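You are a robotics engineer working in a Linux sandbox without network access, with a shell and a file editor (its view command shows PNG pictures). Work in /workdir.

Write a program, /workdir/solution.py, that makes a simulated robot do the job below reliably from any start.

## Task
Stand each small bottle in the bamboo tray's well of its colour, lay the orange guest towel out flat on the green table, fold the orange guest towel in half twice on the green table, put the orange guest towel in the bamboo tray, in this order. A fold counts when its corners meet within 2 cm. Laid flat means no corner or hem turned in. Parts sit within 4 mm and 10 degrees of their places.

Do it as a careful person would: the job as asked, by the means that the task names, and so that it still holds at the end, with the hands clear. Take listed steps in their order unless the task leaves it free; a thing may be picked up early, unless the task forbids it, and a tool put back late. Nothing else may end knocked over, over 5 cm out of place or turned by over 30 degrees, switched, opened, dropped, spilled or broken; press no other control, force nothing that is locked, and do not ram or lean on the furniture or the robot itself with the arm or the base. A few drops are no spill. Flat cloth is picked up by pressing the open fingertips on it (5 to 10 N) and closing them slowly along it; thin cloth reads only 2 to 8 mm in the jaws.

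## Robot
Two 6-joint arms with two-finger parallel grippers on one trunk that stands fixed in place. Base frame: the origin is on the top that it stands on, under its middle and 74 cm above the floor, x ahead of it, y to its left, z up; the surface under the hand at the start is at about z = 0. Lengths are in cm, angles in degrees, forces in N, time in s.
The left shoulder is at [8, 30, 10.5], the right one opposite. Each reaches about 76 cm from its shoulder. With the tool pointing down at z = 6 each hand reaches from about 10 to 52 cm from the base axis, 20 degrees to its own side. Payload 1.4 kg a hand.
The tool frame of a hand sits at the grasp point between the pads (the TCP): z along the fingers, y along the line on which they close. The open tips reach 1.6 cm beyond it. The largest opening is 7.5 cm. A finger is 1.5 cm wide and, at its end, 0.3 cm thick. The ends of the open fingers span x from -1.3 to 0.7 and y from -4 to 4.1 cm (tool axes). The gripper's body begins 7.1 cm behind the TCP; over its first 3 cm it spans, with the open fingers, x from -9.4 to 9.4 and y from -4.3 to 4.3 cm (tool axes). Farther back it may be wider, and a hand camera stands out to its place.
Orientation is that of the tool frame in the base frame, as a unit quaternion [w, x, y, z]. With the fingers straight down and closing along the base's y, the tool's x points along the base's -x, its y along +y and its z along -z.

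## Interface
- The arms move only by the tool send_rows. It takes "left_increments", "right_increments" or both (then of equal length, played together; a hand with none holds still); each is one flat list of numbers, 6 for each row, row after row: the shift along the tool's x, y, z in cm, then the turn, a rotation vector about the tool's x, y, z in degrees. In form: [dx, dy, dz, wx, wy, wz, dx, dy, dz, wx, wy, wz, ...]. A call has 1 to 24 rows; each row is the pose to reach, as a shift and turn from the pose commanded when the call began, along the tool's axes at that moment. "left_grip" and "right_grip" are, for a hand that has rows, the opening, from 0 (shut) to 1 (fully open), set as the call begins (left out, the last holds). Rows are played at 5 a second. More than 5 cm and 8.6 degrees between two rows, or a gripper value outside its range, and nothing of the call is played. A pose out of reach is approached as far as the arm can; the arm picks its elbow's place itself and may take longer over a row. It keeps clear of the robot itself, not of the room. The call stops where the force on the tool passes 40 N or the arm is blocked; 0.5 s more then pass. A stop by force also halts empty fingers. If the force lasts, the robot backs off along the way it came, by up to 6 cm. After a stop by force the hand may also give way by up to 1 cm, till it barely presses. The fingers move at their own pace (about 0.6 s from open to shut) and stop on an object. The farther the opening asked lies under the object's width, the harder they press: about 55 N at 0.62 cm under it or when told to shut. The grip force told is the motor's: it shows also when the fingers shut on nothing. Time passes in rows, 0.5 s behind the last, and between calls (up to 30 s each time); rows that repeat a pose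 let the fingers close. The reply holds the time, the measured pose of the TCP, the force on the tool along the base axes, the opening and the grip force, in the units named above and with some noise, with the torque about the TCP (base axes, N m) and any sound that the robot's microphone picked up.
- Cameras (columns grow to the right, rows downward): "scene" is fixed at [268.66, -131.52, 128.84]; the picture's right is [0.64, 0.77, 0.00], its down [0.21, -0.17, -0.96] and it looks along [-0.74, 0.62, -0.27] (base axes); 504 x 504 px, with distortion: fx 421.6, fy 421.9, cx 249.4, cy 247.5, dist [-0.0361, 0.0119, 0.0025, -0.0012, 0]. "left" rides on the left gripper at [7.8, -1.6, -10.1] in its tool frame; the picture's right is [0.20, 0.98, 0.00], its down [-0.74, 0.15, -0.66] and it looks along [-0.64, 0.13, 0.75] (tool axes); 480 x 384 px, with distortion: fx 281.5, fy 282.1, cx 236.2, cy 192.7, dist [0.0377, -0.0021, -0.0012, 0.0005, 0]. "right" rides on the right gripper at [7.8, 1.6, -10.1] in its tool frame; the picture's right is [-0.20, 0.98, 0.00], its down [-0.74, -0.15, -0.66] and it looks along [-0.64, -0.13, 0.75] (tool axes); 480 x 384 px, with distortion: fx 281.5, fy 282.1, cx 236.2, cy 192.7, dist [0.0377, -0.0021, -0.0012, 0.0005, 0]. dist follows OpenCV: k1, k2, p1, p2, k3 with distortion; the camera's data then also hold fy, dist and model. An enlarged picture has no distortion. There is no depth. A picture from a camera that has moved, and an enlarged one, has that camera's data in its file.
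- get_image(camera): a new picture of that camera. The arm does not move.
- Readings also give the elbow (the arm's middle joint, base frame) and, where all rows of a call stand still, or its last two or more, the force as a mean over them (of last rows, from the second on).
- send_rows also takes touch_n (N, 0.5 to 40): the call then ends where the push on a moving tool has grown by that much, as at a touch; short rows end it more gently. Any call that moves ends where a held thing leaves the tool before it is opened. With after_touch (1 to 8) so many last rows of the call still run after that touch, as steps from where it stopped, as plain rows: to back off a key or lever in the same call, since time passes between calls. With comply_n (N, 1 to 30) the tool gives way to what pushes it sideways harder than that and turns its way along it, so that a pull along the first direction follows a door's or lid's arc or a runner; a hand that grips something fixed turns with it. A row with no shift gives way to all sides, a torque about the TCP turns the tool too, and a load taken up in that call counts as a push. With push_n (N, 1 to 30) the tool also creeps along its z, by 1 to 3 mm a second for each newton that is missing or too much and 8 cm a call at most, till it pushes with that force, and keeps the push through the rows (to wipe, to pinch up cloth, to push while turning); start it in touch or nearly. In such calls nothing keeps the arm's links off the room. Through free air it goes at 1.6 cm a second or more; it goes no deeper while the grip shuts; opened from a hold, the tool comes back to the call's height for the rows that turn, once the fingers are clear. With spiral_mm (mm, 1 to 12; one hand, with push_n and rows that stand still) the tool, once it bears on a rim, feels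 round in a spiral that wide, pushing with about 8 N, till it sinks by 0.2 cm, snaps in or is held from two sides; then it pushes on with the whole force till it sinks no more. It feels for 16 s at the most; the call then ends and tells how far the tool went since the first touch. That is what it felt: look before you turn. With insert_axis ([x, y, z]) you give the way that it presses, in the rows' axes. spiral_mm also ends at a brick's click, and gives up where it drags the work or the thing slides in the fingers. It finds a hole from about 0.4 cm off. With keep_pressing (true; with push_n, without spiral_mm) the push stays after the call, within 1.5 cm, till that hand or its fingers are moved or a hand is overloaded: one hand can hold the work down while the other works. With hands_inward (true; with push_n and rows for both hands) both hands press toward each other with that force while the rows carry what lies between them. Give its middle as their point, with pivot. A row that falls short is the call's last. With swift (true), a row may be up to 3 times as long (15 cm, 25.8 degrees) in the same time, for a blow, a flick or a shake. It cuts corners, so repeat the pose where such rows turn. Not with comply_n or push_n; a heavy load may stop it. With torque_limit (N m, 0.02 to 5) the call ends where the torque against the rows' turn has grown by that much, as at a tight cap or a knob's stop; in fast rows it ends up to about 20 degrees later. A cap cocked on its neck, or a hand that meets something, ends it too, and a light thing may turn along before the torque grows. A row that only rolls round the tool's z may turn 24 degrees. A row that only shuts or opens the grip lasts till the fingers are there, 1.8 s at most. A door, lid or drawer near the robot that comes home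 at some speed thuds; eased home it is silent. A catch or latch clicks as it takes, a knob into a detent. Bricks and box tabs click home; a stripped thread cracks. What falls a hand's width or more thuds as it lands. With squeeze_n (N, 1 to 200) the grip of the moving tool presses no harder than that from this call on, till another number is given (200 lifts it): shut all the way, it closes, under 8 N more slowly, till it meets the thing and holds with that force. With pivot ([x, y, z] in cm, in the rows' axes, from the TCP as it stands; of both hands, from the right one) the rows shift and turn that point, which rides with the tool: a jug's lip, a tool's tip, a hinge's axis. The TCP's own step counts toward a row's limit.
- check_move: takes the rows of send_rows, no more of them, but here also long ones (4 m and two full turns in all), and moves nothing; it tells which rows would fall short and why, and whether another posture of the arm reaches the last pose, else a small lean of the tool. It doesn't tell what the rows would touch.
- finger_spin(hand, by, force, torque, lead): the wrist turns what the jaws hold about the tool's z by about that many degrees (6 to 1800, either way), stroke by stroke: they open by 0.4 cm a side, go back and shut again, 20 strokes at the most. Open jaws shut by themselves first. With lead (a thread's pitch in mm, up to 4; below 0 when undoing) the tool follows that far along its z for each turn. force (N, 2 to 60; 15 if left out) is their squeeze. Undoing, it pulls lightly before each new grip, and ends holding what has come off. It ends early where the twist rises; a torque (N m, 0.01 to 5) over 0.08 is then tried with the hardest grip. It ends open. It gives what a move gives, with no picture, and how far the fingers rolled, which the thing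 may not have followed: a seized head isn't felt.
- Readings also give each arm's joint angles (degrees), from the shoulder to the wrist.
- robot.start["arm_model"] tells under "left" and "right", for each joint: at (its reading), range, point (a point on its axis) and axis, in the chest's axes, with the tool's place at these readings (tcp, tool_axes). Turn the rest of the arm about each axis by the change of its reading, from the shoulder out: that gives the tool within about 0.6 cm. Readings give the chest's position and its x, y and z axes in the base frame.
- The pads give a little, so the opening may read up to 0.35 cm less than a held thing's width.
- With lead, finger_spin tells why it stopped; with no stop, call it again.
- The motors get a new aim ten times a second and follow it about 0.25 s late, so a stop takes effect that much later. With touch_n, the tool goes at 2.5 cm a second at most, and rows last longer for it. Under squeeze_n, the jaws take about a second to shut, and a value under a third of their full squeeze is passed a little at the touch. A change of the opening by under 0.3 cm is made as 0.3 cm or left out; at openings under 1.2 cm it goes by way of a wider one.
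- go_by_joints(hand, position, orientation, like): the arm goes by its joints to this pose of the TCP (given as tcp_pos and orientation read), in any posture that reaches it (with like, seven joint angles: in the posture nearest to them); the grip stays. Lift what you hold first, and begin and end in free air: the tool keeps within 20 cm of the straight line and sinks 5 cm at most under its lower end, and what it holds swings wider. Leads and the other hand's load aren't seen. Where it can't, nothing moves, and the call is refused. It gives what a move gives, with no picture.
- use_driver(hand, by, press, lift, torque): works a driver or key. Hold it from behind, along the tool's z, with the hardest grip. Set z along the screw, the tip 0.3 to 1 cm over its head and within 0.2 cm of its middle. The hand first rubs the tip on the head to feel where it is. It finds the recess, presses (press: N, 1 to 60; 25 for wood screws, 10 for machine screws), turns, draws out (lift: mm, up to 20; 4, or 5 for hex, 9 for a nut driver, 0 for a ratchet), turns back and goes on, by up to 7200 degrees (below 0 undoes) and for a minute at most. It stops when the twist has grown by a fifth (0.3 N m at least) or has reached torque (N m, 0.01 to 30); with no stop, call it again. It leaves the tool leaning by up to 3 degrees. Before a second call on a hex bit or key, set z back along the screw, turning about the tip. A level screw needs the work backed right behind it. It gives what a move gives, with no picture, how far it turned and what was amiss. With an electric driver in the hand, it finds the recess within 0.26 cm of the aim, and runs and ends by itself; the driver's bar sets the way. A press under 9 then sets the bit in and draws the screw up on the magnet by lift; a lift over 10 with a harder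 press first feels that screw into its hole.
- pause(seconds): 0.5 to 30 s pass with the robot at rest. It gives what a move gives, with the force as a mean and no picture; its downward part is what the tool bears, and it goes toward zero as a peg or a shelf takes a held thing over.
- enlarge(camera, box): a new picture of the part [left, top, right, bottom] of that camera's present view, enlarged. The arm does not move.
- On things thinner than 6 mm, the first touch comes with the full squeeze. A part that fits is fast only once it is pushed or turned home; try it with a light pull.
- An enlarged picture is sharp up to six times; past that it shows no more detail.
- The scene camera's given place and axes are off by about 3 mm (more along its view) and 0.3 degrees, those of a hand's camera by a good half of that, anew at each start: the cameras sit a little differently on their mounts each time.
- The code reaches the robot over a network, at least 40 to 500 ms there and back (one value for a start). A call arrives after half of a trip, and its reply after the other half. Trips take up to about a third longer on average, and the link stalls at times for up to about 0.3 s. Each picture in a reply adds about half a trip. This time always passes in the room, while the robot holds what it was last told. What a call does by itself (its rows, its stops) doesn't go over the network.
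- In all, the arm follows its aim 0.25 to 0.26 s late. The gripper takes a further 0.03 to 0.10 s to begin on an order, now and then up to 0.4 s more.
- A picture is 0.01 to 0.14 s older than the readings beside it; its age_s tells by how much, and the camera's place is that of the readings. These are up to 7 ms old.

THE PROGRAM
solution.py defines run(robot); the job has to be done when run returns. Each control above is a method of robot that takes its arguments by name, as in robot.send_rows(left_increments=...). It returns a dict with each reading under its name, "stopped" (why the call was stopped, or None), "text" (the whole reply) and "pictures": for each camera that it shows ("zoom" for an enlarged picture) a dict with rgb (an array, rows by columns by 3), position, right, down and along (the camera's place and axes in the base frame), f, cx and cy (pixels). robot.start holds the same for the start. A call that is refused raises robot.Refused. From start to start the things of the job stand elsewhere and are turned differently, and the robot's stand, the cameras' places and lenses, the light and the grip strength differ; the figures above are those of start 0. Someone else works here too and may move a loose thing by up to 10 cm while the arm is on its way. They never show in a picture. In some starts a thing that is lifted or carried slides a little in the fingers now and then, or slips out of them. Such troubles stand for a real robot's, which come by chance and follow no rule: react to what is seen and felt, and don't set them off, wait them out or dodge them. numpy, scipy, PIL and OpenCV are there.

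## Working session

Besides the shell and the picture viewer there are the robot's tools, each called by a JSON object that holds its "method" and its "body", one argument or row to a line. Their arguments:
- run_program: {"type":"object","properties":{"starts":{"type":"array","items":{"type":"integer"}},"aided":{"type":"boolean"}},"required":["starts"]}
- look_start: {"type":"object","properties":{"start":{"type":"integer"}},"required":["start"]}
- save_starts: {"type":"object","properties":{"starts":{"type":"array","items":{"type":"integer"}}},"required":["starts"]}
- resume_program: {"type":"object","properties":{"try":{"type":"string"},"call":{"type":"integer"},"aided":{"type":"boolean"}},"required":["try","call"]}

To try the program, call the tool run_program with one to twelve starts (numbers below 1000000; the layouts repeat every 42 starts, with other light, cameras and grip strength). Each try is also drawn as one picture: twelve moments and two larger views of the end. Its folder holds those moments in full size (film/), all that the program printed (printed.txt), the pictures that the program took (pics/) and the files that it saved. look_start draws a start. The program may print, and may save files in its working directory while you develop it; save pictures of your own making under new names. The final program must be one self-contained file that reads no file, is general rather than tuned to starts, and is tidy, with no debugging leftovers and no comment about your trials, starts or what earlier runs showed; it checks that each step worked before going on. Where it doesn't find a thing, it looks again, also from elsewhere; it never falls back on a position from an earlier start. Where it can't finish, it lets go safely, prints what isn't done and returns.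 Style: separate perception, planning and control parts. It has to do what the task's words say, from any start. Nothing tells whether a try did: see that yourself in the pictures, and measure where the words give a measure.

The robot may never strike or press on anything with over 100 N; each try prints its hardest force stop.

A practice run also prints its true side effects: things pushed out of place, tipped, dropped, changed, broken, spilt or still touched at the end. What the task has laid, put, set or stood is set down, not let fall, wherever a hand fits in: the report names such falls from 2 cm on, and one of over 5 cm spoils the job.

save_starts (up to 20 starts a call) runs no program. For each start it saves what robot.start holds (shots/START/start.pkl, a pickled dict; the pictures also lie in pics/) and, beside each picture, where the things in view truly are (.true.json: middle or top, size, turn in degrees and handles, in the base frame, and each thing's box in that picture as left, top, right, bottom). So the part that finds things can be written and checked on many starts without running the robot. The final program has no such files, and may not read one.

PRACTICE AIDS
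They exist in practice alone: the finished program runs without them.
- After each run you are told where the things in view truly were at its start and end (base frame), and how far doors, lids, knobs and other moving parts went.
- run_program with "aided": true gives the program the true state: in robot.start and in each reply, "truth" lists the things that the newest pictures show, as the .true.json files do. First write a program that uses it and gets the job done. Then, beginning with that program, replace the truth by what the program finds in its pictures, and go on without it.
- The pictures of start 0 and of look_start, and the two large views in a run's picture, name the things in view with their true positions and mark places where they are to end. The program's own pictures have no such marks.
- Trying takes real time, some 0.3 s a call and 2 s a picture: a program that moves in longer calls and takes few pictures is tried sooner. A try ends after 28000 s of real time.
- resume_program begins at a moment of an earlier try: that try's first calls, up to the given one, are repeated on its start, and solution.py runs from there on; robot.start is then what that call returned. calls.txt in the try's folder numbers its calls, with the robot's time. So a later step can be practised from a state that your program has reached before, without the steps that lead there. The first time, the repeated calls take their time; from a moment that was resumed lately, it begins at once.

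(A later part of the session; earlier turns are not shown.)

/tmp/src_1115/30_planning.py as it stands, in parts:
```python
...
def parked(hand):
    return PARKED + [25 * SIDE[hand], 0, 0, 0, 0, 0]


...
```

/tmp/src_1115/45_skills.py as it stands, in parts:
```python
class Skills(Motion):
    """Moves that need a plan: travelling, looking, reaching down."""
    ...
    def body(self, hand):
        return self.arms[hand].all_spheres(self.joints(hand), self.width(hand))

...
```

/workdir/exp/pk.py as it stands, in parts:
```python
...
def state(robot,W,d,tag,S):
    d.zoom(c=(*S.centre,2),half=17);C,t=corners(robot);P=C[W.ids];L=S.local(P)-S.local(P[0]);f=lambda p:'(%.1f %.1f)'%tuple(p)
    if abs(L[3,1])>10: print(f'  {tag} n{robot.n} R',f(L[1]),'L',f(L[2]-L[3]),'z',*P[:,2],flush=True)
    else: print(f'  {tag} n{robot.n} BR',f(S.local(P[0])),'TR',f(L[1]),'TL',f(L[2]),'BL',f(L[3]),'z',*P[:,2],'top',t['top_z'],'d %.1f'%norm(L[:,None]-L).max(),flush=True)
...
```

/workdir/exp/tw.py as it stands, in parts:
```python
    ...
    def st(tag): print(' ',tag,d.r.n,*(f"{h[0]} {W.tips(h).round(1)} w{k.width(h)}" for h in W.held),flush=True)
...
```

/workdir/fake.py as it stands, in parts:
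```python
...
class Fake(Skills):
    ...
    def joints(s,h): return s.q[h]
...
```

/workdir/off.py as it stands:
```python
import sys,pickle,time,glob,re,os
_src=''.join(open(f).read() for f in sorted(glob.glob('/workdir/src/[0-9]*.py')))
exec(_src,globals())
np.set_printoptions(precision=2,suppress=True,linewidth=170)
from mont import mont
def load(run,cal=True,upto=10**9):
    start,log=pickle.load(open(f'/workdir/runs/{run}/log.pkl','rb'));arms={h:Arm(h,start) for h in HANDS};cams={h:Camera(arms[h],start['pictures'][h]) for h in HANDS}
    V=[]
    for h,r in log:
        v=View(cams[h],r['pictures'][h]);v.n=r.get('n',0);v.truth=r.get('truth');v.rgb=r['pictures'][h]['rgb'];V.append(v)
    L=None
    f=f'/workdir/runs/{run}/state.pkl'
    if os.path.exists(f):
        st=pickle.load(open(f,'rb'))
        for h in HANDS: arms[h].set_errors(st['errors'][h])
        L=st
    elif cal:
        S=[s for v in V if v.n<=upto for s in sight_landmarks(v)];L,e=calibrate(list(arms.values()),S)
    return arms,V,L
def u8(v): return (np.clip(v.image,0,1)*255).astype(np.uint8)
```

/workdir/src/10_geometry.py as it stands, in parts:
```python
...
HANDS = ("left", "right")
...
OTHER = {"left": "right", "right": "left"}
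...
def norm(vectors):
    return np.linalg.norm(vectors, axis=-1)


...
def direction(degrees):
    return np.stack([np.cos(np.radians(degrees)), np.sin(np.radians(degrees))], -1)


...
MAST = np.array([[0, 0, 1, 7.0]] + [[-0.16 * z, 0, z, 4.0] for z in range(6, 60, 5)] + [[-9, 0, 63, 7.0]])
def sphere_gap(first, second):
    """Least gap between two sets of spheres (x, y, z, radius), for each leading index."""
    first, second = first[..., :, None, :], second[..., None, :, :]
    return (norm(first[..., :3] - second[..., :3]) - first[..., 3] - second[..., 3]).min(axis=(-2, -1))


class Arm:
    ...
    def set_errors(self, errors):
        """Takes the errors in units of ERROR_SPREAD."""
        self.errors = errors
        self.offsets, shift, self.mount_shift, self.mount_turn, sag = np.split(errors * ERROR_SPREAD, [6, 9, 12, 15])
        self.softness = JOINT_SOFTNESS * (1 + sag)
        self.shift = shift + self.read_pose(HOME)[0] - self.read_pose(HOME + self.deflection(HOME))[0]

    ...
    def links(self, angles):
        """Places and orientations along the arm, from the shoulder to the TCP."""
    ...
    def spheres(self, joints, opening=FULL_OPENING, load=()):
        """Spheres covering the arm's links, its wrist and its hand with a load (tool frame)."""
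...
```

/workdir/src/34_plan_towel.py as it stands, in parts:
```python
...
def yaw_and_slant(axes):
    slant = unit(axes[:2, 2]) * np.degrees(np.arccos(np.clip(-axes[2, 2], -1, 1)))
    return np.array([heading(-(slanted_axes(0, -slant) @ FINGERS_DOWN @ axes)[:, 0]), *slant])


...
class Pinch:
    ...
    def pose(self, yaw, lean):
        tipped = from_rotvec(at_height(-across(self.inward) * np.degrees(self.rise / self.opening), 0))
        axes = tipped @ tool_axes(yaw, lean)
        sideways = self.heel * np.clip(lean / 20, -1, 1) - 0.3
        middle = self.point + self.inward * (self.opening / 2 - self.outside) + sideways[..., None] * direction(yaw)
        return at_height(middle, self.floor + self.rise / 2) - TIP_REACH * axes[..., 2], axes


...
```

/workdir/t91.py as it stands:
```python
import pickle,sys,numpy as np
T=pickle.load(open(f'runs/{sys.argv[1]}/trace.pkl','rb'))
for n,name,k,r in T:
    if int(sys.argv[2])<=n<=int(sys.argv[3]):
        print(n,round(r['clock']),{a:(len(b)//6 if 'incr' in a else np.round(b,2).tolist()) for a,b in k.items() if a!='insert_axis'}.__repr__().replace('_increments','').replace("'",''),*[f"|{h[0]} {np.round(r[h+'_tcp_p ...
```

```bash
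cd /workdir; python3 t91.py 073_start116 548 566 | cut -c1-200; python3 t91.py 073_start116 812 830 | cut -c1-200; echo; python3 t91.py 073_start113 362 385 | cut -c1-200
```

```text
548 1197 {left: 6, right: 6} |l [12.4, -12.6, 2.8] w3.6 F[0, 0, 0] |r [15.8, -40.6, 2.7] w3.55 F[0, -1, 1] 
549 1198 {left: 3, right: 3} |l [12.4, -12.4, 2.0] w3.6 F[0, -1, 0] |r [16.0, -40.6, 2.2] w3.55 F[0, 1, 0] 
550 1201 {push_n: 7.0, left: 8, right: 8} |l [12.4, -12.6, 1.5] w3.6 F[-1, 2, 9] |r [16.0, -40.4, 1.7] w3.55 F[0, -3, 10] 
551 1203 {left: 4, right: 4, left_grip: 0.0, right_grip: 0.0} |l [12.7, -12.8, 1.6] w0.24 F[0, 2, 8] |r [16.4, -39.8, 1.8] w0.26 F[2, -1, 6] 
552 1204 {left: 4, right: 4} |l [12.6, -12.7, 3.6] w0.22 F[-1, 4, -1] |r [16.2, -40.2, 4.0] w0.24 F[0, 0, -1] 
553 1207 {left: 7, right: 7} |l [13.8, -13.3, 12.2] w0.22 F[-1, 4, -2] |r [17.3, -40.4, 12.8] w0.24 F[-1, 1, -2] 
554 1211 {left: 15, right: 15} |l [15.8, -13.8, 25.4] w0.22 F[1, -4, 1] |r [17.7, -41.4, 27.1] w0.24 F[0, 0, 1] 
555 1215 {left: 15, right: 15} |l [26.9, -12.0, 12.0] w0.22 F[-2, 4, -1] |r [31.1, -39.5, 12.5] w0.24 F[-1, 0, -1] 
558 1220 {left: 9, right: 9} |l [19.4, -12.6, 3.7] w0.22 F[2, -5, 0] |r [24.6, -36.5, 3.6] w0.24 F[1, 2, 0] 
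559 1222 {left: 3, right: 3, left_grip: 0.48, right_grip: 0.48} |l [19.4, -12.6, 3.7] w3.63 F[-1, 4, 0] |r [24.5, -36.6, 3.6] w3.65 F[0, 0, 1] 
560 1223 {left: 3, right: 3} |l [18.0, -13.0, 5.0] w3.63 F[0, 1, 1] |r [22.9, -37.1, 4.7] w3.65 F[0, 0, -1] 
561 1225 {left: 3, right: 3} |l [17.9, -13.0, 6.0] w3.63 F[1, -3, 0] |r [23.0, -37.1, 6.2] w3.65 F[0, 0, -1] 
562 1227 {left: 5} |l [17.8, -13.0, 12.8] w3.63 F[0, 3, -2] |r [23.0, -37.1, 6.2] w3.65 F[-1, 0, 0] 
563 1232 {left: 19, left_grip: 1.0} |l [27.8, 40.3, 18.3] w7.5 F[2, 0, 1] |r [23.0, -37.1, 6.2] w3.65 F[1, -1, -1] 
564 1233 {right: 4} |l [27.8, 40.3, 18.3] w7.5 F[1, 0, 1] |r [22.9, -37.0, 12.9] w3.65 F[0, 1, -2] 
565 1236 {right: 10, right_grip: 1.0} |l [27.8, 40.3, 18.3] w7.5 F[2, 0, 0] |r [27.9, -40.2, 18.5] w7.5 F[-1, 0, -2] 
566 1238 {left: 3, left_grip: 1.0} |l [27.7, 40.2, 18.3] w7.5 F[1, 1, 1] |r [27.9, -40.2, 18.5] w7.5 F[-1, 1, 0] 
812 1776 {right: 10, right_grip: 0.48} |l [27.6, 40.1, 18.4] w7.49 F[0, 0, 0] |r [17.3, -37.8, 11.4] w3.6 F[0, 0, 2] 
813 1781 {left: 19, left_grip: 0.48} |l [10.3, -12.6, 10.6] w3.58 F[1, 3, -1] |r [17.3, -37.8, 11.4] w3.6 F[0, 0, 0] 
816 1785 {left: 5, right: 5} |l [10.1, -12.5, 6.1] w3.58 F[0, -2, 0] |r [17.5, -37.6, 7.0] w3.6 F[0, -1, 1] 
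817 1786 {left: 4, right: 4} |l [10.0, -12.7, 3.3] w3.58 F[1, -2, 1] |r [17.4, -37.6, 3.8] w3.6 F[-1, 0, 1] 
818 1788 {left: 3, right: 3} |l [10.1, -12.7, 2.5] w3.58 F[-1, 0, 0] |r [17.4, -37.6, 3.0] w3.6 F[-1, 0, 2] 
819 1790 {push_n: 7.0, left: 8, right: 8} |l [10.0, -12.6, 1.8] w3.58 F[0, -1, 10] |r [17.3, -37.6, 2.4] w3.58 F[-1, 2, 8] 
820 1792 {left: 4, right: 4, left_grip: 0.0, right_grip: 0.0} |l [10.3, -12.7, 1.9] w0.11 F[0, 0, 11] |r [17.8, -37.7, 2.5] w0.26 F[0, -1, 8] 
821 1794 {left: 4, right: 4} |l [10.3, -12.8, 3.2] w0.11 F[0, 0, -1] |r [17.5, -37.4, 4.4] w0.26 F[-1, 1, -2] 
822 1796 {left: 3, right: 3} |l [10.3, -12.9, 4.5] w0.11 F[-1, 0, 0] |r [17.6, -37.7, 5.1] w0.26 F[1, 0, 1] 
823 1798 {left: 3, right: 3, left_grip: 0.48, right_grip: 0.48} |l [10.2, -12.7, 4.4] w3.62 F[0, 0, 0] |r [17.7, -37.8, 5.1] w3.55 F[1, 0, 0] 
824 1799 {left: 4, right: 4} |l [8.8, -13.0, 7.0] w3.62 F[0, 3, -1] |r [16.1, -38.5, 7.6] w3.55 F[1, 0, -1] 
825 1801 {right: 4} |l [8.8, -13.0, 7.0] w3.62 F[0, 2, 0] |r [16.1, -38.5, 13.5] w3.55 F[0, 0, -1] 
826 1804 {right: 8} |l [8.8, -13.1, 7.0] w3.62 F[1, 1, 0] |r [21.4, -37.6, 19.0] w3.55 F[0, -1, -1] 
827 1808 {right: 11} |l [8.8, -13.1, 7.0] w3.62 F[1, 1, 0] |r [28.5, -30.6, 26.4] w3.55 F[0, 0, -2] 

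362 695 {left: 3, right: 3} |l [49.1, 26.0, 42.2] w0.22 F[0, -2, 0] |r [47.6, -2.4, 45.5] w0.39 F[2, 2, 4] 
363 696 {left: 2, right: 2} |l [49.1, 26.0, 42.2] w0.22 F[0, 0, -1] |r [47.6, -2.4, 45.4] w0.39 F[2, 2, 2] 
364 698 {left: 3, right: 3} |l [49.2, 26.6, 42.2] w0.22 F[-2, -1, -3] |r [47.8, -3.3, 45.8] w0.39 F[-2, -1, -3] 
365 699 {left: 2, right: 2} |l [49.2, 26.6, 42.2] w0.22 F[-1, -1, -2] |r [47.8, -3.3, 45.9] w0.39 F[-2, 0, -2] 
366 700 {left: 3, right: 3} |l [49.0, 27.4, 42.1] w0.22 F[-2, -1, -4] |r [47.9, -3.9, 45.4] w0.39 F[1, 1, 3] 
367 701 {left: 2, right: 2} |l [49.0, 27.4, 42.1] w0.22 F[-1, 0, -1] |r [47.9, -3.9, 45.4] w0.39 F[1, 1, 2] 
368 702 {left: 3, right: 3} |l [49.1, 28.1, 42.3] w0.22 F[-2, 0, -1] |r [47.8, -4.7, 45.7] w0.39 F[-1, 0, -1] 
369 704 {left: 2, right: 2} |l [49.1, 28.1, 42.3] w0.22 F[0, 0, 0] |r [47.8, -4.7, 45.7] w0.39 F[0, 1, 1] 
370 713 {left: 14, right: 14} |l [51.6, 13.8, 35.0] w0.22 F[0, 0, 1] |r [35.2, -2.9, 37.7] w0.39 F[-2, -2, -4] 
371 716 {left: 14, right: 14} |l [54.1, -1.0, 26.8] w0.22 F[3, -2, 2] |r [22.5, -1.2, 29.5] w0.39 F[1, 1, 1] 
372 718 {left: 4, right: 4} |l [54.1, -1.0, 26.8] w0.22 F[0, -2, 0] |r [22.5, -1.2, 29.5] w0.39 F[1, 0, 1] 
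373 722 {left: 8, right: 8} |l [54.2, 9.4, 21.5] w0.22 F[-4, 1, -3] |r [22.6, 9.5, 22.9] w0.39 F[-1, -1, -1] 
374 724 {left: 12, right: 12} |l [54.3, 13.2, 15.0] w0.22 F[-4, 1, -2] |r [23.0, 14.9, 14.7] w0.39 F[0, -1, 1] 
375 726 {left: 7, right: 7} |l [54.4, 18.7, 5.8] w0.22 F[-5, 0, -1] |r [22.6, 19.2, 6.8] w0.39 F[2, 5, 1] 
376 727 {left: 4, right: 4} |l [54.5, 19.9, 4.8] w0.22 F[-5, 0, -1] |r [22.6, 19.3, 6.8] w0.39 F[-1, -4, 0] 
377 728 {left: 3, right: 3, left_grip: 0.48, right_grip: 0.48} |l [54.4, 20.0, 4.6] w3.64 F[2, -1, 1] |r [22.6, 19.4, 6.8] w3.58 F[-1, -3, 0] 
378 730 {left: 3, right: 3} |l [53.1, 20.1, 6.4] w3.64 F[-5, 1, -1] |r [20.9, 19.3, 8.2] w3.58 F[0, 0, -1] 
379 731 {left: 3, right: 3} |l [52.8, 20.0, 6.9] w3.64 F[0, -1, 0] |r [21.1, 19.6, 9.4] w3.58 F[-2, -4, -1] 
380 732 {left: 4} |l [52.5, 20.1, 12.8] w3.64 F[-2, 1, -1] |r [21.1, 19.6, 9.5] w3.58 F[-2, -2, -1] 
381 735 {left: 11, left_grip: 1.0} |l [28.1, 40.2, 18.5] w7.5 F[0, -1, 0] |r [21.1, 19.6, 9.5] w3.58 F[-1, -1, 0] 
382 737 {right: 4} |l [28.0, 40.1, 18.5] w7.5 F[2, 0, 0] |r [21.2, 19.4, 13.9] w3.58 F[2, 4, 2] 
383 741 {right: 20, right_grip: 1.0} |l [28.0, 40.1, 18.5] w7.5 F[1, 0, 1] |r [28.1, -40.0, 18.6] w7.48 F[1, 0, 1] 
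384 742 {left: 3, left_grip: 1.0} |l [27.7, 40.2, 18.5] w7.5 F[-1, 0, -1] |r [28.1, -40.0, 18.6] w7.48 F[1, 1, 1] 
385 744 {right: 3, right_grip: 1.0} |l [27.7, 40.2, 18.5] w7.5 F[0, -1, 0] |r [27.6, -40.2, 18.3] w7.48 F[0, -1, 0] 
```

```bash
cd /workdir && python3 t91.py 073_start123 630 660 | cut -c1-200;python3 t91.py 073_start123 970 986 | cut -c1-200; python3 - <<'E'
import cv2,glob,numpy as np
f=['runs/073_start123/pics/o_%03d.png'%n for n in (609,674,969)]+['runs/073_start113/pics/o_%03d.png'%n for n in (450,1095)]+['runs/073_start116/pics/o_543.png']
im=[cv2.resize(cv2.imread(x),(400,400)) for x in f]
cv2.imwrite('/tmp/m.png',np.vstack([np.hstack(im[:3]),np.hstack(im[3:6])]))
E
```

```text
630 1268 {left: 3, left_grip: 0.0} |l [26.9, 9.4, 3.7] w0.87 F[-1, 2, 3] |r [27.7, -40.0, 18.4] w7.5 F[0, 0, 0] 
631 1270 {left: 4, left_grip: 0.0} |l [26.9, 9.4, 3.7] w0.87 F[-2, 2, 4] |r [27.7, -40.0, 18.4] w7.5 F[1, 0, 0] 
632 1271 {left: 4} |l [26.8, 9.5, 6.0] w0.84 F[1, -1, -2] |r [27.7, -40.0, 18.4] w7.5 F[-1, -1, -1] 
633 1277 {left: 22} |l [19.5, 35.6, 7.6] w0.81 F[1, 0, 0] |r [27.7, -40.0, 18.4] w7.5 F[0, 0, 0] 
634 1282 {left: 22} |l [27.1, 62.0, 4.5] w0.78 F[-3, -2, 2] |r [27.7, -40.0, 18.4] w7.5 F[0, 0, 1] 
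635 1284 {left: 3, left_grip: 0.68} |l [27.2, 62.4, 5.5] w5.01 F[-5, -4, 12] |r [27.7, -40.0, 18.4] w7.5 F[1, -1, 0] 
636 1285 {left: 4} |l [27.6, 63.8, 6.8] w5.13 F[1, 0, 0] |r [27.7, -40.0, 18.4] w7.5 F[0, 0, 1] 
637 1287 {left: 5} |l [27.5, 63.8, 12.8] w5.16 F[0, 0, -1] |r [27.7, -40.0, 18.4] w7.5 F[0, 0, -1] 
638 1292 {left: 21, left_grip: 1.0} |l [27.6, 40.1, 18.5] w7.5 F[0, 0, -1] |r [27.7, -40.0, 18.4] w7.5 F[0, -1, -1] 
639 1293 {right: 3, right_grip: 1.0} |l [27.6, 40.1, 18.5] w7.5 F[1, 0, 0] |r [27.9, -40.2, 18.3] w7.5 F[2, -1, 0] 
640 1295 {right: 3, right_grip: 1.0} |l [27.6, 40.1, 18.5] w7.5 F[1, 1, 0] |r [27.8, -40.2, 18.4] w7.5 F[1, 0, 0] 
641 1299 {left: 15, left_grip: 1.0} |l [26.8, 59.0, 23.4] w7.5 F[-2, -1, 0] |r [27.8, -40.2, 18.4] w7.5 F[2, 0, 0] 
642 1300 {left: 1} |l [26.7, 59.0, 23.4] w7.5 F[-1, 0, 0] |r [27.8, -40.2, 18.4] w7.5 F[2, 0, 1] 
644 1305 {left: 19, left_grip: 1.0} |l [22.0, 53.9, 26.3] w7.5 F[0, -1, 0] |r [27.8, -40.2, 18.4] w7.5 F[1, 1, -2] 
645 1309 {left: 19, left_grip: 1.0} |l [23.6, 53.4, 38.9] w7.5 F[0, -1, -1] |r [27.7, -40.2, 18.4] w7.5 F[-1, 0, 0] 
646 1310 {left: 1} |l [23.6, 53.4, 39.0] w7.5 F[0, 1, 0] |r [27.7, -40.2, 18.4] w7.5 F[1, 0, 0] 
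648 1314 {left: 8, left_grip: 1.0} |l [26.0, 65.6, 23.6] w7.5 F[0, 1, 1] |r [27.7, -40.2, 18.4] w7.5 F[0, 0, 0] 
649 1315 {left: 1} |l [26.0, 65.6, 23.6] w7.5 F[0, 0, 0] |r [27.7, -40.2, 18.4] w7.5 F[1, -1, 0] 
651 1318 {left: 4, left_grip: 1.0} |l [25.7, 64.1, 19.9] w7.5 F[0, 2, 2] |r [27.7, -40.2, 18.4] w7.5 F[0, 0, 0] 
652 1319 {left: 1} |l [25.7, 64.1, 19.9] w7.5 F[-1, 1, 0] |r [27.7, -40.2, 18.4] w7.5 F[0, 0, 0] 
654 1323 {left: 5, left_grip: 1.0} |l [23.6, 61.0, 22.0] w7.5 F[0, 2, 1] |r [27.7, -40.2, 18.4] w7.5 F[1, 1, 0] 
655 1324 {left: 1} |l [23.6, 61.0, 22.0] w7.5 F[0, 2, 1] |r [27.7, -40.2, 18.4] w7.5 F[1, 1, 0] 
657 1331 {left: 24, left_grip: 1.0} |l [27.8, 40.2, 18.4] w7.5 F[0, 0, 0] |r [27.7, -40.2, 18.4] w7.5 F[0, 1, 1] 
658 1333 {right: 3, right_grip: 1.0} |l [27.8, 40.2, 18.4] w7.5 F[1, 0, 0] |r [27.8, -40.2, 18.4] w7.5 F[0, 0, 0] 
659 1337 {left: 16, left_grip: 1.0} |l [33.5, 57.0, 24.9] w7.5 F[0, 1, 0] |r [27.8, -40.2, 18.4] w7.5 F[1, 0, 0] 
660 1338 {left: 1} |l [33.5, 57.0, 24.9] w7.5 F[-1, 1, -1] |r [27.8, -40.2, 18.4] w7.5 F[0, 1, 0] 
970 1998 {right: 23, right_grip: 0.48} |l [28.0, 40.1, 18.5] w7.47 F[0, 0, -1] |r [16.9, 0.3, 11.2] w3.57 F[0, -2, 0] 
971 2000 {left: 7, left_grip: 0.48} |l [16.3, 26.9, 11.5] w3.57 F[1, 0, 0] |r [16.9, 0.3, 11.2] w3.57 F[0, -1, 0] 
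974 2003 {left: 6, right: 6} |l [16.0, 26.9, 7.3] w3.57 F[1, 0, 1] |r [17.0, 0.4, 5.4] w3.57 F[0, -2, 1] 
975 2004 {left: 5, right: 5} |l [15.9, 26.9, 7.2] w3.57 F[0, -1, 0] |r [17.0, 0.4, 5.1] w3.57 F[1, 3, 0] 
976 2006 {push_n: 7.0, left: 8, right: 8} |l [15.9, 26.8, 5.2] w3.57 F[0, 1, 1] |r [16.9, 0.6, 2.7] w3.57 F[1, 0, 0] 
977 2008 {left: 4, right: 4, left_grip: 0.0, right_grip: 0.0} |l [15.9, 26.7, 5.2] w0.0 F[0, -1, 1] |r [16.9, 0.6, 2.7] w0.0 F[0, 0, 1] 
978 2010 {left: 4, right: 4} |l [16.0, 26.7, 7.5] w0.0 F[0, 0, -2] |r [17.0, 0.7, 5.0] w0.0 F[0, 0, -2] 
979 2012 {left: 3, right: 3, left_grip: 0.48, right_grip: 0.48} |l [16.0, 26.7, 7.5] w3.6 F[0, -1, 0] |r [16.9, 0.7, 5.1] w3.6 F[1, 1, 0] 
980 2013 {left: 4, right: 4} |l [15.9, 26.7, 7.6] w3.6 F[1, 1, 1] |r [16.4, 0.7, 5.4] w3.6 F[0, 2, 0] 
981 2014 {left: 5} |l [16.0, 26.9, 13.9] w3.6 F[1, -1, 0] |r [16.4, 0.7, 5.4] w3.6 F[0, 1, 0] 
982 2017 {left: 7, left_grip: 1.0} |l [27.7, 40.1, 18.4] w7.5 F[-1, -1, -1] |r [16.4, 0.7, 5.4] w3.6 F[0, 2, 0] 
983 2018 {right: 4} |l [27.7, 40.1, 18.4] w7.5 F[-1, -1, 0] |r [16.4, 0.6, 12.9] w3.6 F[0, -1, -2] 
984 2024 {right: 23, right_grip: 1.0} |l [27.8, 40.1, 18.4] w7.5 F[0, 1, 0] |r [27.6, -40.1, 18.7] w7.5 F[1, 0, -1] 
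985 2025 {right: 3, right_grip: 1.0} |l [27.8, 40.1, 18.4] w7.5 F[0, 0, -1] |r [27.7, -40.2, 18.4] w7.5 F[2, 0, 0] 
986 2027 {left: 3, left_grip: 1.0} |l [27.8, 40.2, 18.4] w7.5 F[0, -1, 0] |r [27.7, -40.2, 18.4] w7.5 F[0, -2, -1] 
```

View /tmp/m.png

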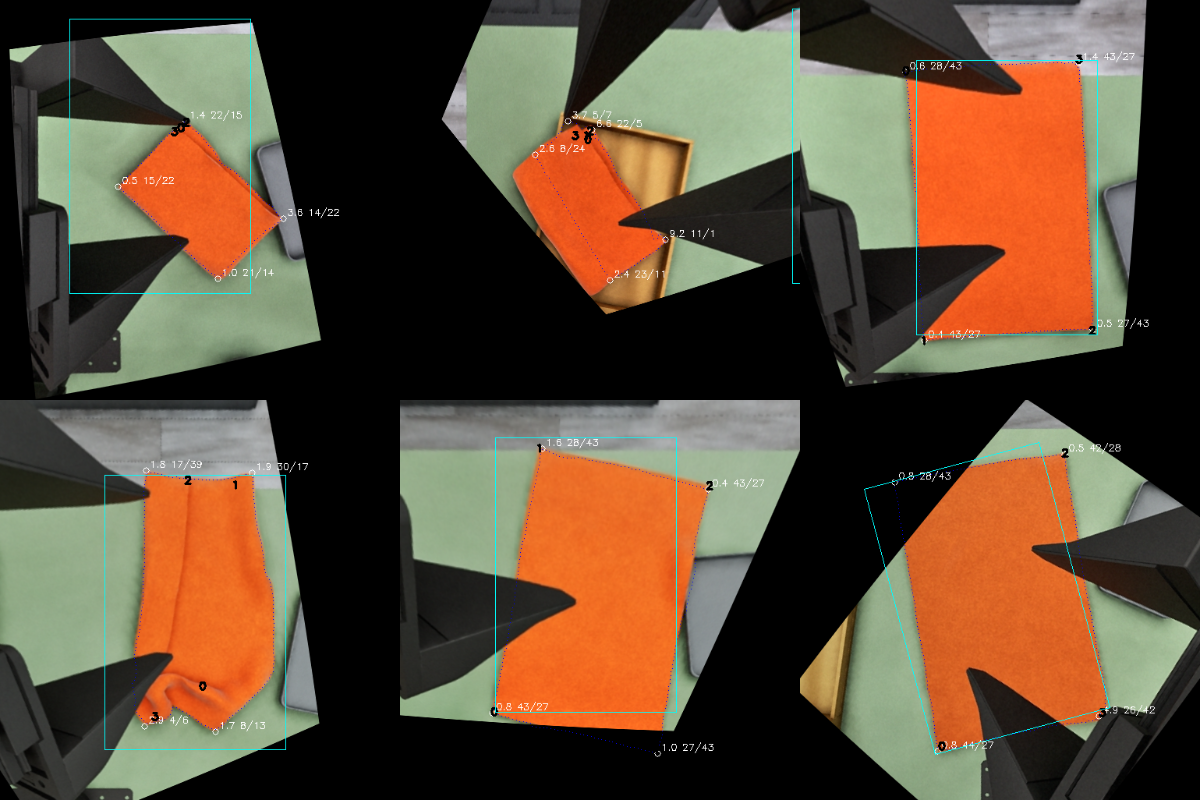

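```bash
cd /workdir && export OMP_NUM_THREADS=1 && cat > t96.py <<'E'
from fake import *
def at(run,n):
    start,log=pickle.load(open(f'runs/{run}/log.pkl','rb'));st=pickle.load(open(f'runs/{run}/state.pkl','rb'));T=pickle.load(open(f'runs/{run}/trace.pkl','rb'))
    class R: pass
    r=R();r.start=start;k=Skills(r)
    for h in HANDS:k.arms[h].set_errors(st['errors'][h])
    return k,{t[0]:t[3] for t in T}
def parts(k,h,q=None):
    a=k.arms[h];q=k.joints(h) if q is None else q;links,motors,hand=a.spheres(q,3.6);front=np.concatenate([motors,hand]);moving=np.concatenate([links[5:],front])
    G=norm(hand[:,None,:3]-links[:,:3])-hand[:,None,3]-links[:,3];i=np.unravel_index(G.argmin(),G.shape)
    return f"{h} q{q.round()} hand-links {G.min():.1f}{tuple(map(int,i))} mot {sphere_gap(motors,links[:9]):.1f} mast {sphere_gap(moving,MAST):.1f} ahead {((a.links(q)[2][0]-a.base)[:2]*direction(q[0])).sum()-4:.1f} other {sphere_gap(moving,k.body(OTHER[h]))-1:.1f} ys {yaw_and_slant(k.pose(h)[1]).round()}"
if __name__=='__main__':
  for run,ns in (('073_start116',(555,821,824,825,826,827)),('073_start123',(971,974,975,976,458,462,634)),('072_start48',(290,291,292)),('073_start113',(371,372,375,376,537,538))):
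    k,T=at(run,0)
    for n in ns:
        if n in T:
            k.readings=T[n];print(run[-3:],n,*[parts(k,h) for h in HANDS if norm(k.joints(h)-parked(h))>10],sep='\n   ')
E
timeout 200 python3 t96.py
```

```text
116
   555
   left q[-65.  45.  43.  77.   1. -12.] hand-links 2.8(11, 13) mot 12.9 mast 9.9 ahead 42.7 other 6.9 ys [-79.   8. -16.]
   right q[-27.  -3. 107.  67.  -2. -53.] hand-links 2.8(11, 13) mot 15.3 mast 21.5 ahead 22.8 other 6.9 ys [-76.   4.  -2.]
116
   821
   left q[-85.  39.  73.  60.   7.  16.] hand-links 2.9(11, 13) mot 15.1 mast 1.9 ahead 40.6 other 0.9 ys [-72.   8. -11.]
   right q[-34. -43. 150.  55.  -9. -41.] hand-links 1.1(13, 3) mot 6.9 mast 8.4 ahead 7.6 other 0.9 ys [-72.   8. -14.]
116
   824
   left q[-87.  39.  63.  69.   6.  17.] hand-links 2.8(11, 13) mot 14.1 mast 1.7 ahead 41.0 other 0.2 ys [-72.   7. -10.]
   right q[-42. -46. 144.  62.  -7. -34.] hand-links 0.9(13, 3) mot 9.2 mast 5.8 ahead 6.7 other 0.2 ys [-73.   9. -15.]
116
   825
   left q[-87.  39.  64.  69.   6.  17.] hand-links 2.8(11, 13) mot 14.1 mast 1.7 ahead 40.9 other -0.3 ys [-72.   7. -10.]
   right q[-42. -43. 129.  73.  -7. -34.] hand-links 2.8(11, 13) mot 13.3 mast 6.5 ahead 6.8 other -0.3 ys [-73.   9. -15.]
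116
   826
   left q[-87.  39.  64.  69.   6.  17.] hand-links 2.8(11, 13) mot 14.1 mast 1.7 ahead 40.9 other 2.0 ys [-72.   7. -10.]
   right q[-28. -59. 131.  57.  -5. -25.] hand-links 2.9(11, 13) mot 14.0 mast 9.2 ahead 2.8 other 2.4 ys [-50.  40. -25.]
116
   827
   left q[-87.  39.  64.  69.   6.  17.] hand-links 2.8(11, 13) mot 14.1 mast 1.7 ahead 40.9 other 2.3 ys [-72.   7. -10.]
   right q[-15. -55. 127.  40.  11. -26.] hand-links 2.9(11, 13) mot 16.5 mast 14.2 ahead 4.6 other 3.6 ys [-28.  65.  -1.]
123
   971
   left q[ 14. -28. 131.  82. -11.  36.] hand-links -0.2(6, 3) mot 12.2 mast 15.2 ahead 10.1 other 6.7 ys [ 48.  -6. -11.]
   right q[77. 14. 92. 71. -2. 45.] hand-links 2.8(11, 13) mot 14.7 mast 9.2 ahead 30.1 other 6.7 ys [123.   2.   2.]
123
   974
   left q[ 15. -29. 140.  73. -11.  35.] hand-links -1.2(7, 3) mot 10.0 mast 15.1 ahead 9.7 other 6.0 ys [ 48.  -6. -11.]
   right q[ 77.  16. 103.  58.  -2.  45.] hand-links 2.9(11, 13) mot 16.1 mast 7.3 ahead 30.1 other 6.0 ys [124.   3.   2.]
123
   975
   left q[ 15. -29. 141.  73. -11.  35.] hand-links -1.3(7, 3) mot 9.9 mast 15.0 ahead 9.7 other 6.0 ys [ 48.  -6. -11.]
   right q[ 77.  16. 103.  57.  -2.  45.] hand-links 2.9(11, 13) mot 16.1 mast 7.2 ahead 30.2 other 6.0 ys [123.   3.   2.]
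123
   976
   left q[ 14. -28. 145.  68. -11.  36.] hand-links -0.8(7, 3) mot 8.3 mast 15.2 ahead 9.6 other 5.5 ys [ 48.  -5. -11.]
   right q[ 77.  18. 106.  52.  -2.  45.] hand-links 2.9(11, 13) mot 16.6 mast 6.0 ahead 30.4 other 5.5 ys [124.   3.   2.]
123
   462
   left q[ 12. -26. 152.  57. -13.  50.] hand-links 0.5(10, 3) mot 5.8 mast 15.9 ahead 9.5 other 5.8 ys [ 60.  -3. -12.]
   right q[ 76.  16. 111.  50.  -3.  43.] hand-links 2.9(11, 13) mot 16.9 mast 5.5 ahead 28.9 other 5.8 ys [120.   4.   1.]
123
   634
   left q[  33.   44.   89.   83.   53. -112.] hand-links 1.7(11, 13) mot 13.3 mast 30.3 ahead 33.8 other 50.2 ys [-104.  -54.   34.]
t48
   290
   left q[-64.  21. 101.  31.   3. -81.] hand-links 3.1(11, 13) mot 17.5 mast 15.2 ahead 34.8 other 15.4 ys [-153.   11.  -20.]
t48
   291
   left q[ -44.    6.  111.   60.   13. -110.] hand-links 2.8(11, 13) mot 16.0 mast 20.0 ahead 25.8 other 31.6 ys [-162.    6.    9.]
t48
   292
   left q[ -11.   21.  107.   62.   34. -112.] hand-links 2.5(11, 13) mot 15.7 mast 25.5 ahead 29.2 other 42.8 ys [-135.   -7.   34.]
113
   371
   left q[-28.  35.  42.  53.  -3.  68.] hand-links 3.0(11, 13) mot 14.8 mast 22.4 ahead 41.5 other 8.9 ys [ 40.  44. -29.]
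   right q[ 55.  -0.  69.  77.   0. -42.] hand-links 2.8(11, 13) mot 13.1 mast 13.0 ahead 22.6 other 8.4 ys [14. 15. 25.]
113
   372
   left q[-28.  35.  42.  52.  -3.  68.] hand-links 3.0(11, 13) mot 14.8 mast 22.4 ahead 41.5 other 8.9 ys [ 40.  44. -29.]
   right q[ 55.  -1.  70.  77.   0. -42.] hand-links 2.8(11, 13) mot 13.1 mast 13.0 ahead 22.6 other 8.5 ys [14. 15. 25.]
113
   375
   left q[-11.  44.  60.  56.  -3.  17.] hand-links 2.9(11, 13) mot 15.1 mast 25.4 ahead 44.0 other 1.8 ys [ 7. 22. -8.]
   right q[  64.   44.   60.   63.   10. -100.] hand-links 2.8(11, 13) mot 14.0 mast 12.9 ahead 43.3 other 1.8 ys [-35.  -6.  12.]
113
   376
   left q[-10.  43.  62.  54.  -2.  16.] hand-links 2.9(11, 13) mot 15.3 mast 25.5 ahead 43.9 other 2.0 ys [ 7. 22. -7.]
   right q[  64.   44.   60.   63.   10. -100.] hand-links 2.8(11, 13) mot 14.0 mast 12.8 ahead 43.3 other 2.0 ys [-35.  -6.  12.]
113
   538
   left q[ -4.  -5. 119.  68.  -4. -37.] hand-links 2.8(11, 13) mot 16.3 mast 20.5 ahead 20.3 other 2.7 ys [-39.   1.  -5.]
   right q[ 84.  41.  60.  41. -13. -10.] hand-links 2.9(11, 13) mot 15.5 mast 6.2 ahead 45.0 other 2.1 ys [70. 16. 32.]
```

```bash
cd /workdir && python3 - <<'E'
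import cv2,glob,numpy as np,os
def near(run,n,cam):
    f=sorted(glob.glob(f'runs/{run}/pics/*_{cam}.png'),key=lambda x:int(os.path.basename(x).split('_')[0]));return f
import pickle
ims=[]
for run,ns in (('073_start116',(556,557)),('073_start104',(506,507,508,509,510,511,512,513,514))):
    start,log=pickle.load(open(f'runs/{run}/log.pkl','rb'))
    for h,r in log:
        if r['n'] in ns:
            i=r['pictures'][h]['rgb'][...,::-1].copy();cv2.putText(i,f"{run[-3:]} {r['n']} {h}",(5,20),0,.6,(0,255,255),2);ims.append(i)
print(len(ims));ims=(ims+[ims[0]*0]*4)[:4]
cv2.imwrite('/tmp/m.png',np.vstack([np.hstack(ims[:2]),np.hstack(ims[2:4])]))
E
python3 t91.py 073_start104 494 514 | cut -c1-180
```

```text
3
495 996 {left: 16, left_grip: 0.55} |l [37.0, -6.0, 10.8] w4.08 F[5, -4, 2] |r [27.9, -40.1, 18.3] w7.49 F[0, 0, 0] 
496 999 {right: 11, right_grip: 0.55} |l [37.0, -6.0, 10.8] w4.08 F[3, -1, 1] |r [18.9, -11.6, 11.0] w4.11 F[-1, -2, -1] 
499 1002 {left: 6, right: 6} |l [37.0, -5.9, 3.6] w4.08 F[0, 0, 1] |r [19.1, -11.5, 3.6] w4.11 F[-1, 1, 1] 
500 1003 {left: 3, right: 3} |l [37.1, -5.8, 2.6] w4.08 F[0, -1, 1] |r [19.1, -11.6, 2.9] w4.11 F[1, 1, 0] 
501 1006 {push_n: 7.0, left: 8, right: 8} |l [36.8, -6.0, 1.9] w4.08 F[4, -1, 9] |r [19.2, -11.6, 2.2] w4.08 F[-2, 0, 8] 
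502 1007 {left: 3, left_grip: 0.41} |l [36.8, -6.3, 1.9] w3.07 F[-3, 5, 5] |r [19.2, -11.6, 2.2] w4.08 F[-2, -1, 9] 
503 1008 {left: 3, left_grip: 0.27} |l [36.9, -6.7, 2.0] w1.95 F[-2, 4, 5] |r [19.2, -11.6, 2.2] w4.08 F[-2, 0, 8] 
504 1009 {left: 3, left_grip: 0.0} |l [37.1, -7.2, 2.1] w0.44 F[-2, 3, 8] |r [19.2, -11.6, 2.2] w4.08 F[-2, -1, 8] 
505 1011 {right: 3, right_grip: 0.41} |l [37.1, -7.2, 2.1] w0.44 F[-1, 5, 7] |r [19.4, -11.8, 2.1] w3.09 F[-1, 3, 8] 
506 1012 {right: 3, right_grip: 0.27} |l [37.1, -7.2, 2.1] w0.44 F[-2, 4, 8] |r [19.7, -12.2, 2.2] w1.9 F[-1, 4, 8] 
507 1013 {right: 3, right_grip: 0.0} |l [37.1, -7.2, 2.1] w0.44 F[-1, 4, 8] |r [19.9, -12.8, 2.2] w0.42 F[0, 2, 13] 
508 1014 {left: 4, right: 4, left_grip: 0.0, right_grip: 0.0} |l [37.1, -7.2, 2.1] w0.44 F[-1, 3, 8] |r [19.9, -12.8, 2.2] w0.42 F[-1, 2, 13] 
509 1016 {left: 4, right: 4} |l [37.2, -7.4, 3.6] w0.42 F[0, 0, -1] |r [19.9, -12.9, 4.4] w0.39 F[0, 1, -1] 
510 1020 {left: 12, right: 12} |l [43.3, -22.1, 9.3] w0.42 F[-3, 4, -2] |r [27.3, -29.0, 10.2] w0.39 F[-1, 1, -1] 
512 1023 {left: 6, right: 6} |l [40.1, -19.0, 9.6] w0.42 F[5, -6, 1] |r [29.5, -29.5, 10.1] w0.39 F[-1, 0, -1] 
513 1025 {left: 7, right: 7} |l [35.7, -14.5, 9.9] w0.39 F[-2, 2, -1] |r [32.5, -29.2, 10.2] w0.36 F[-2, -1, -2] 
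514 1027 {left: 5, right: 5} |l [32.8, -11.7, 9.6] w0.39 F[2, -4, 0] |r [34.4, -29.1, 10.2] w0.36 F[2, 1, 1] 
```

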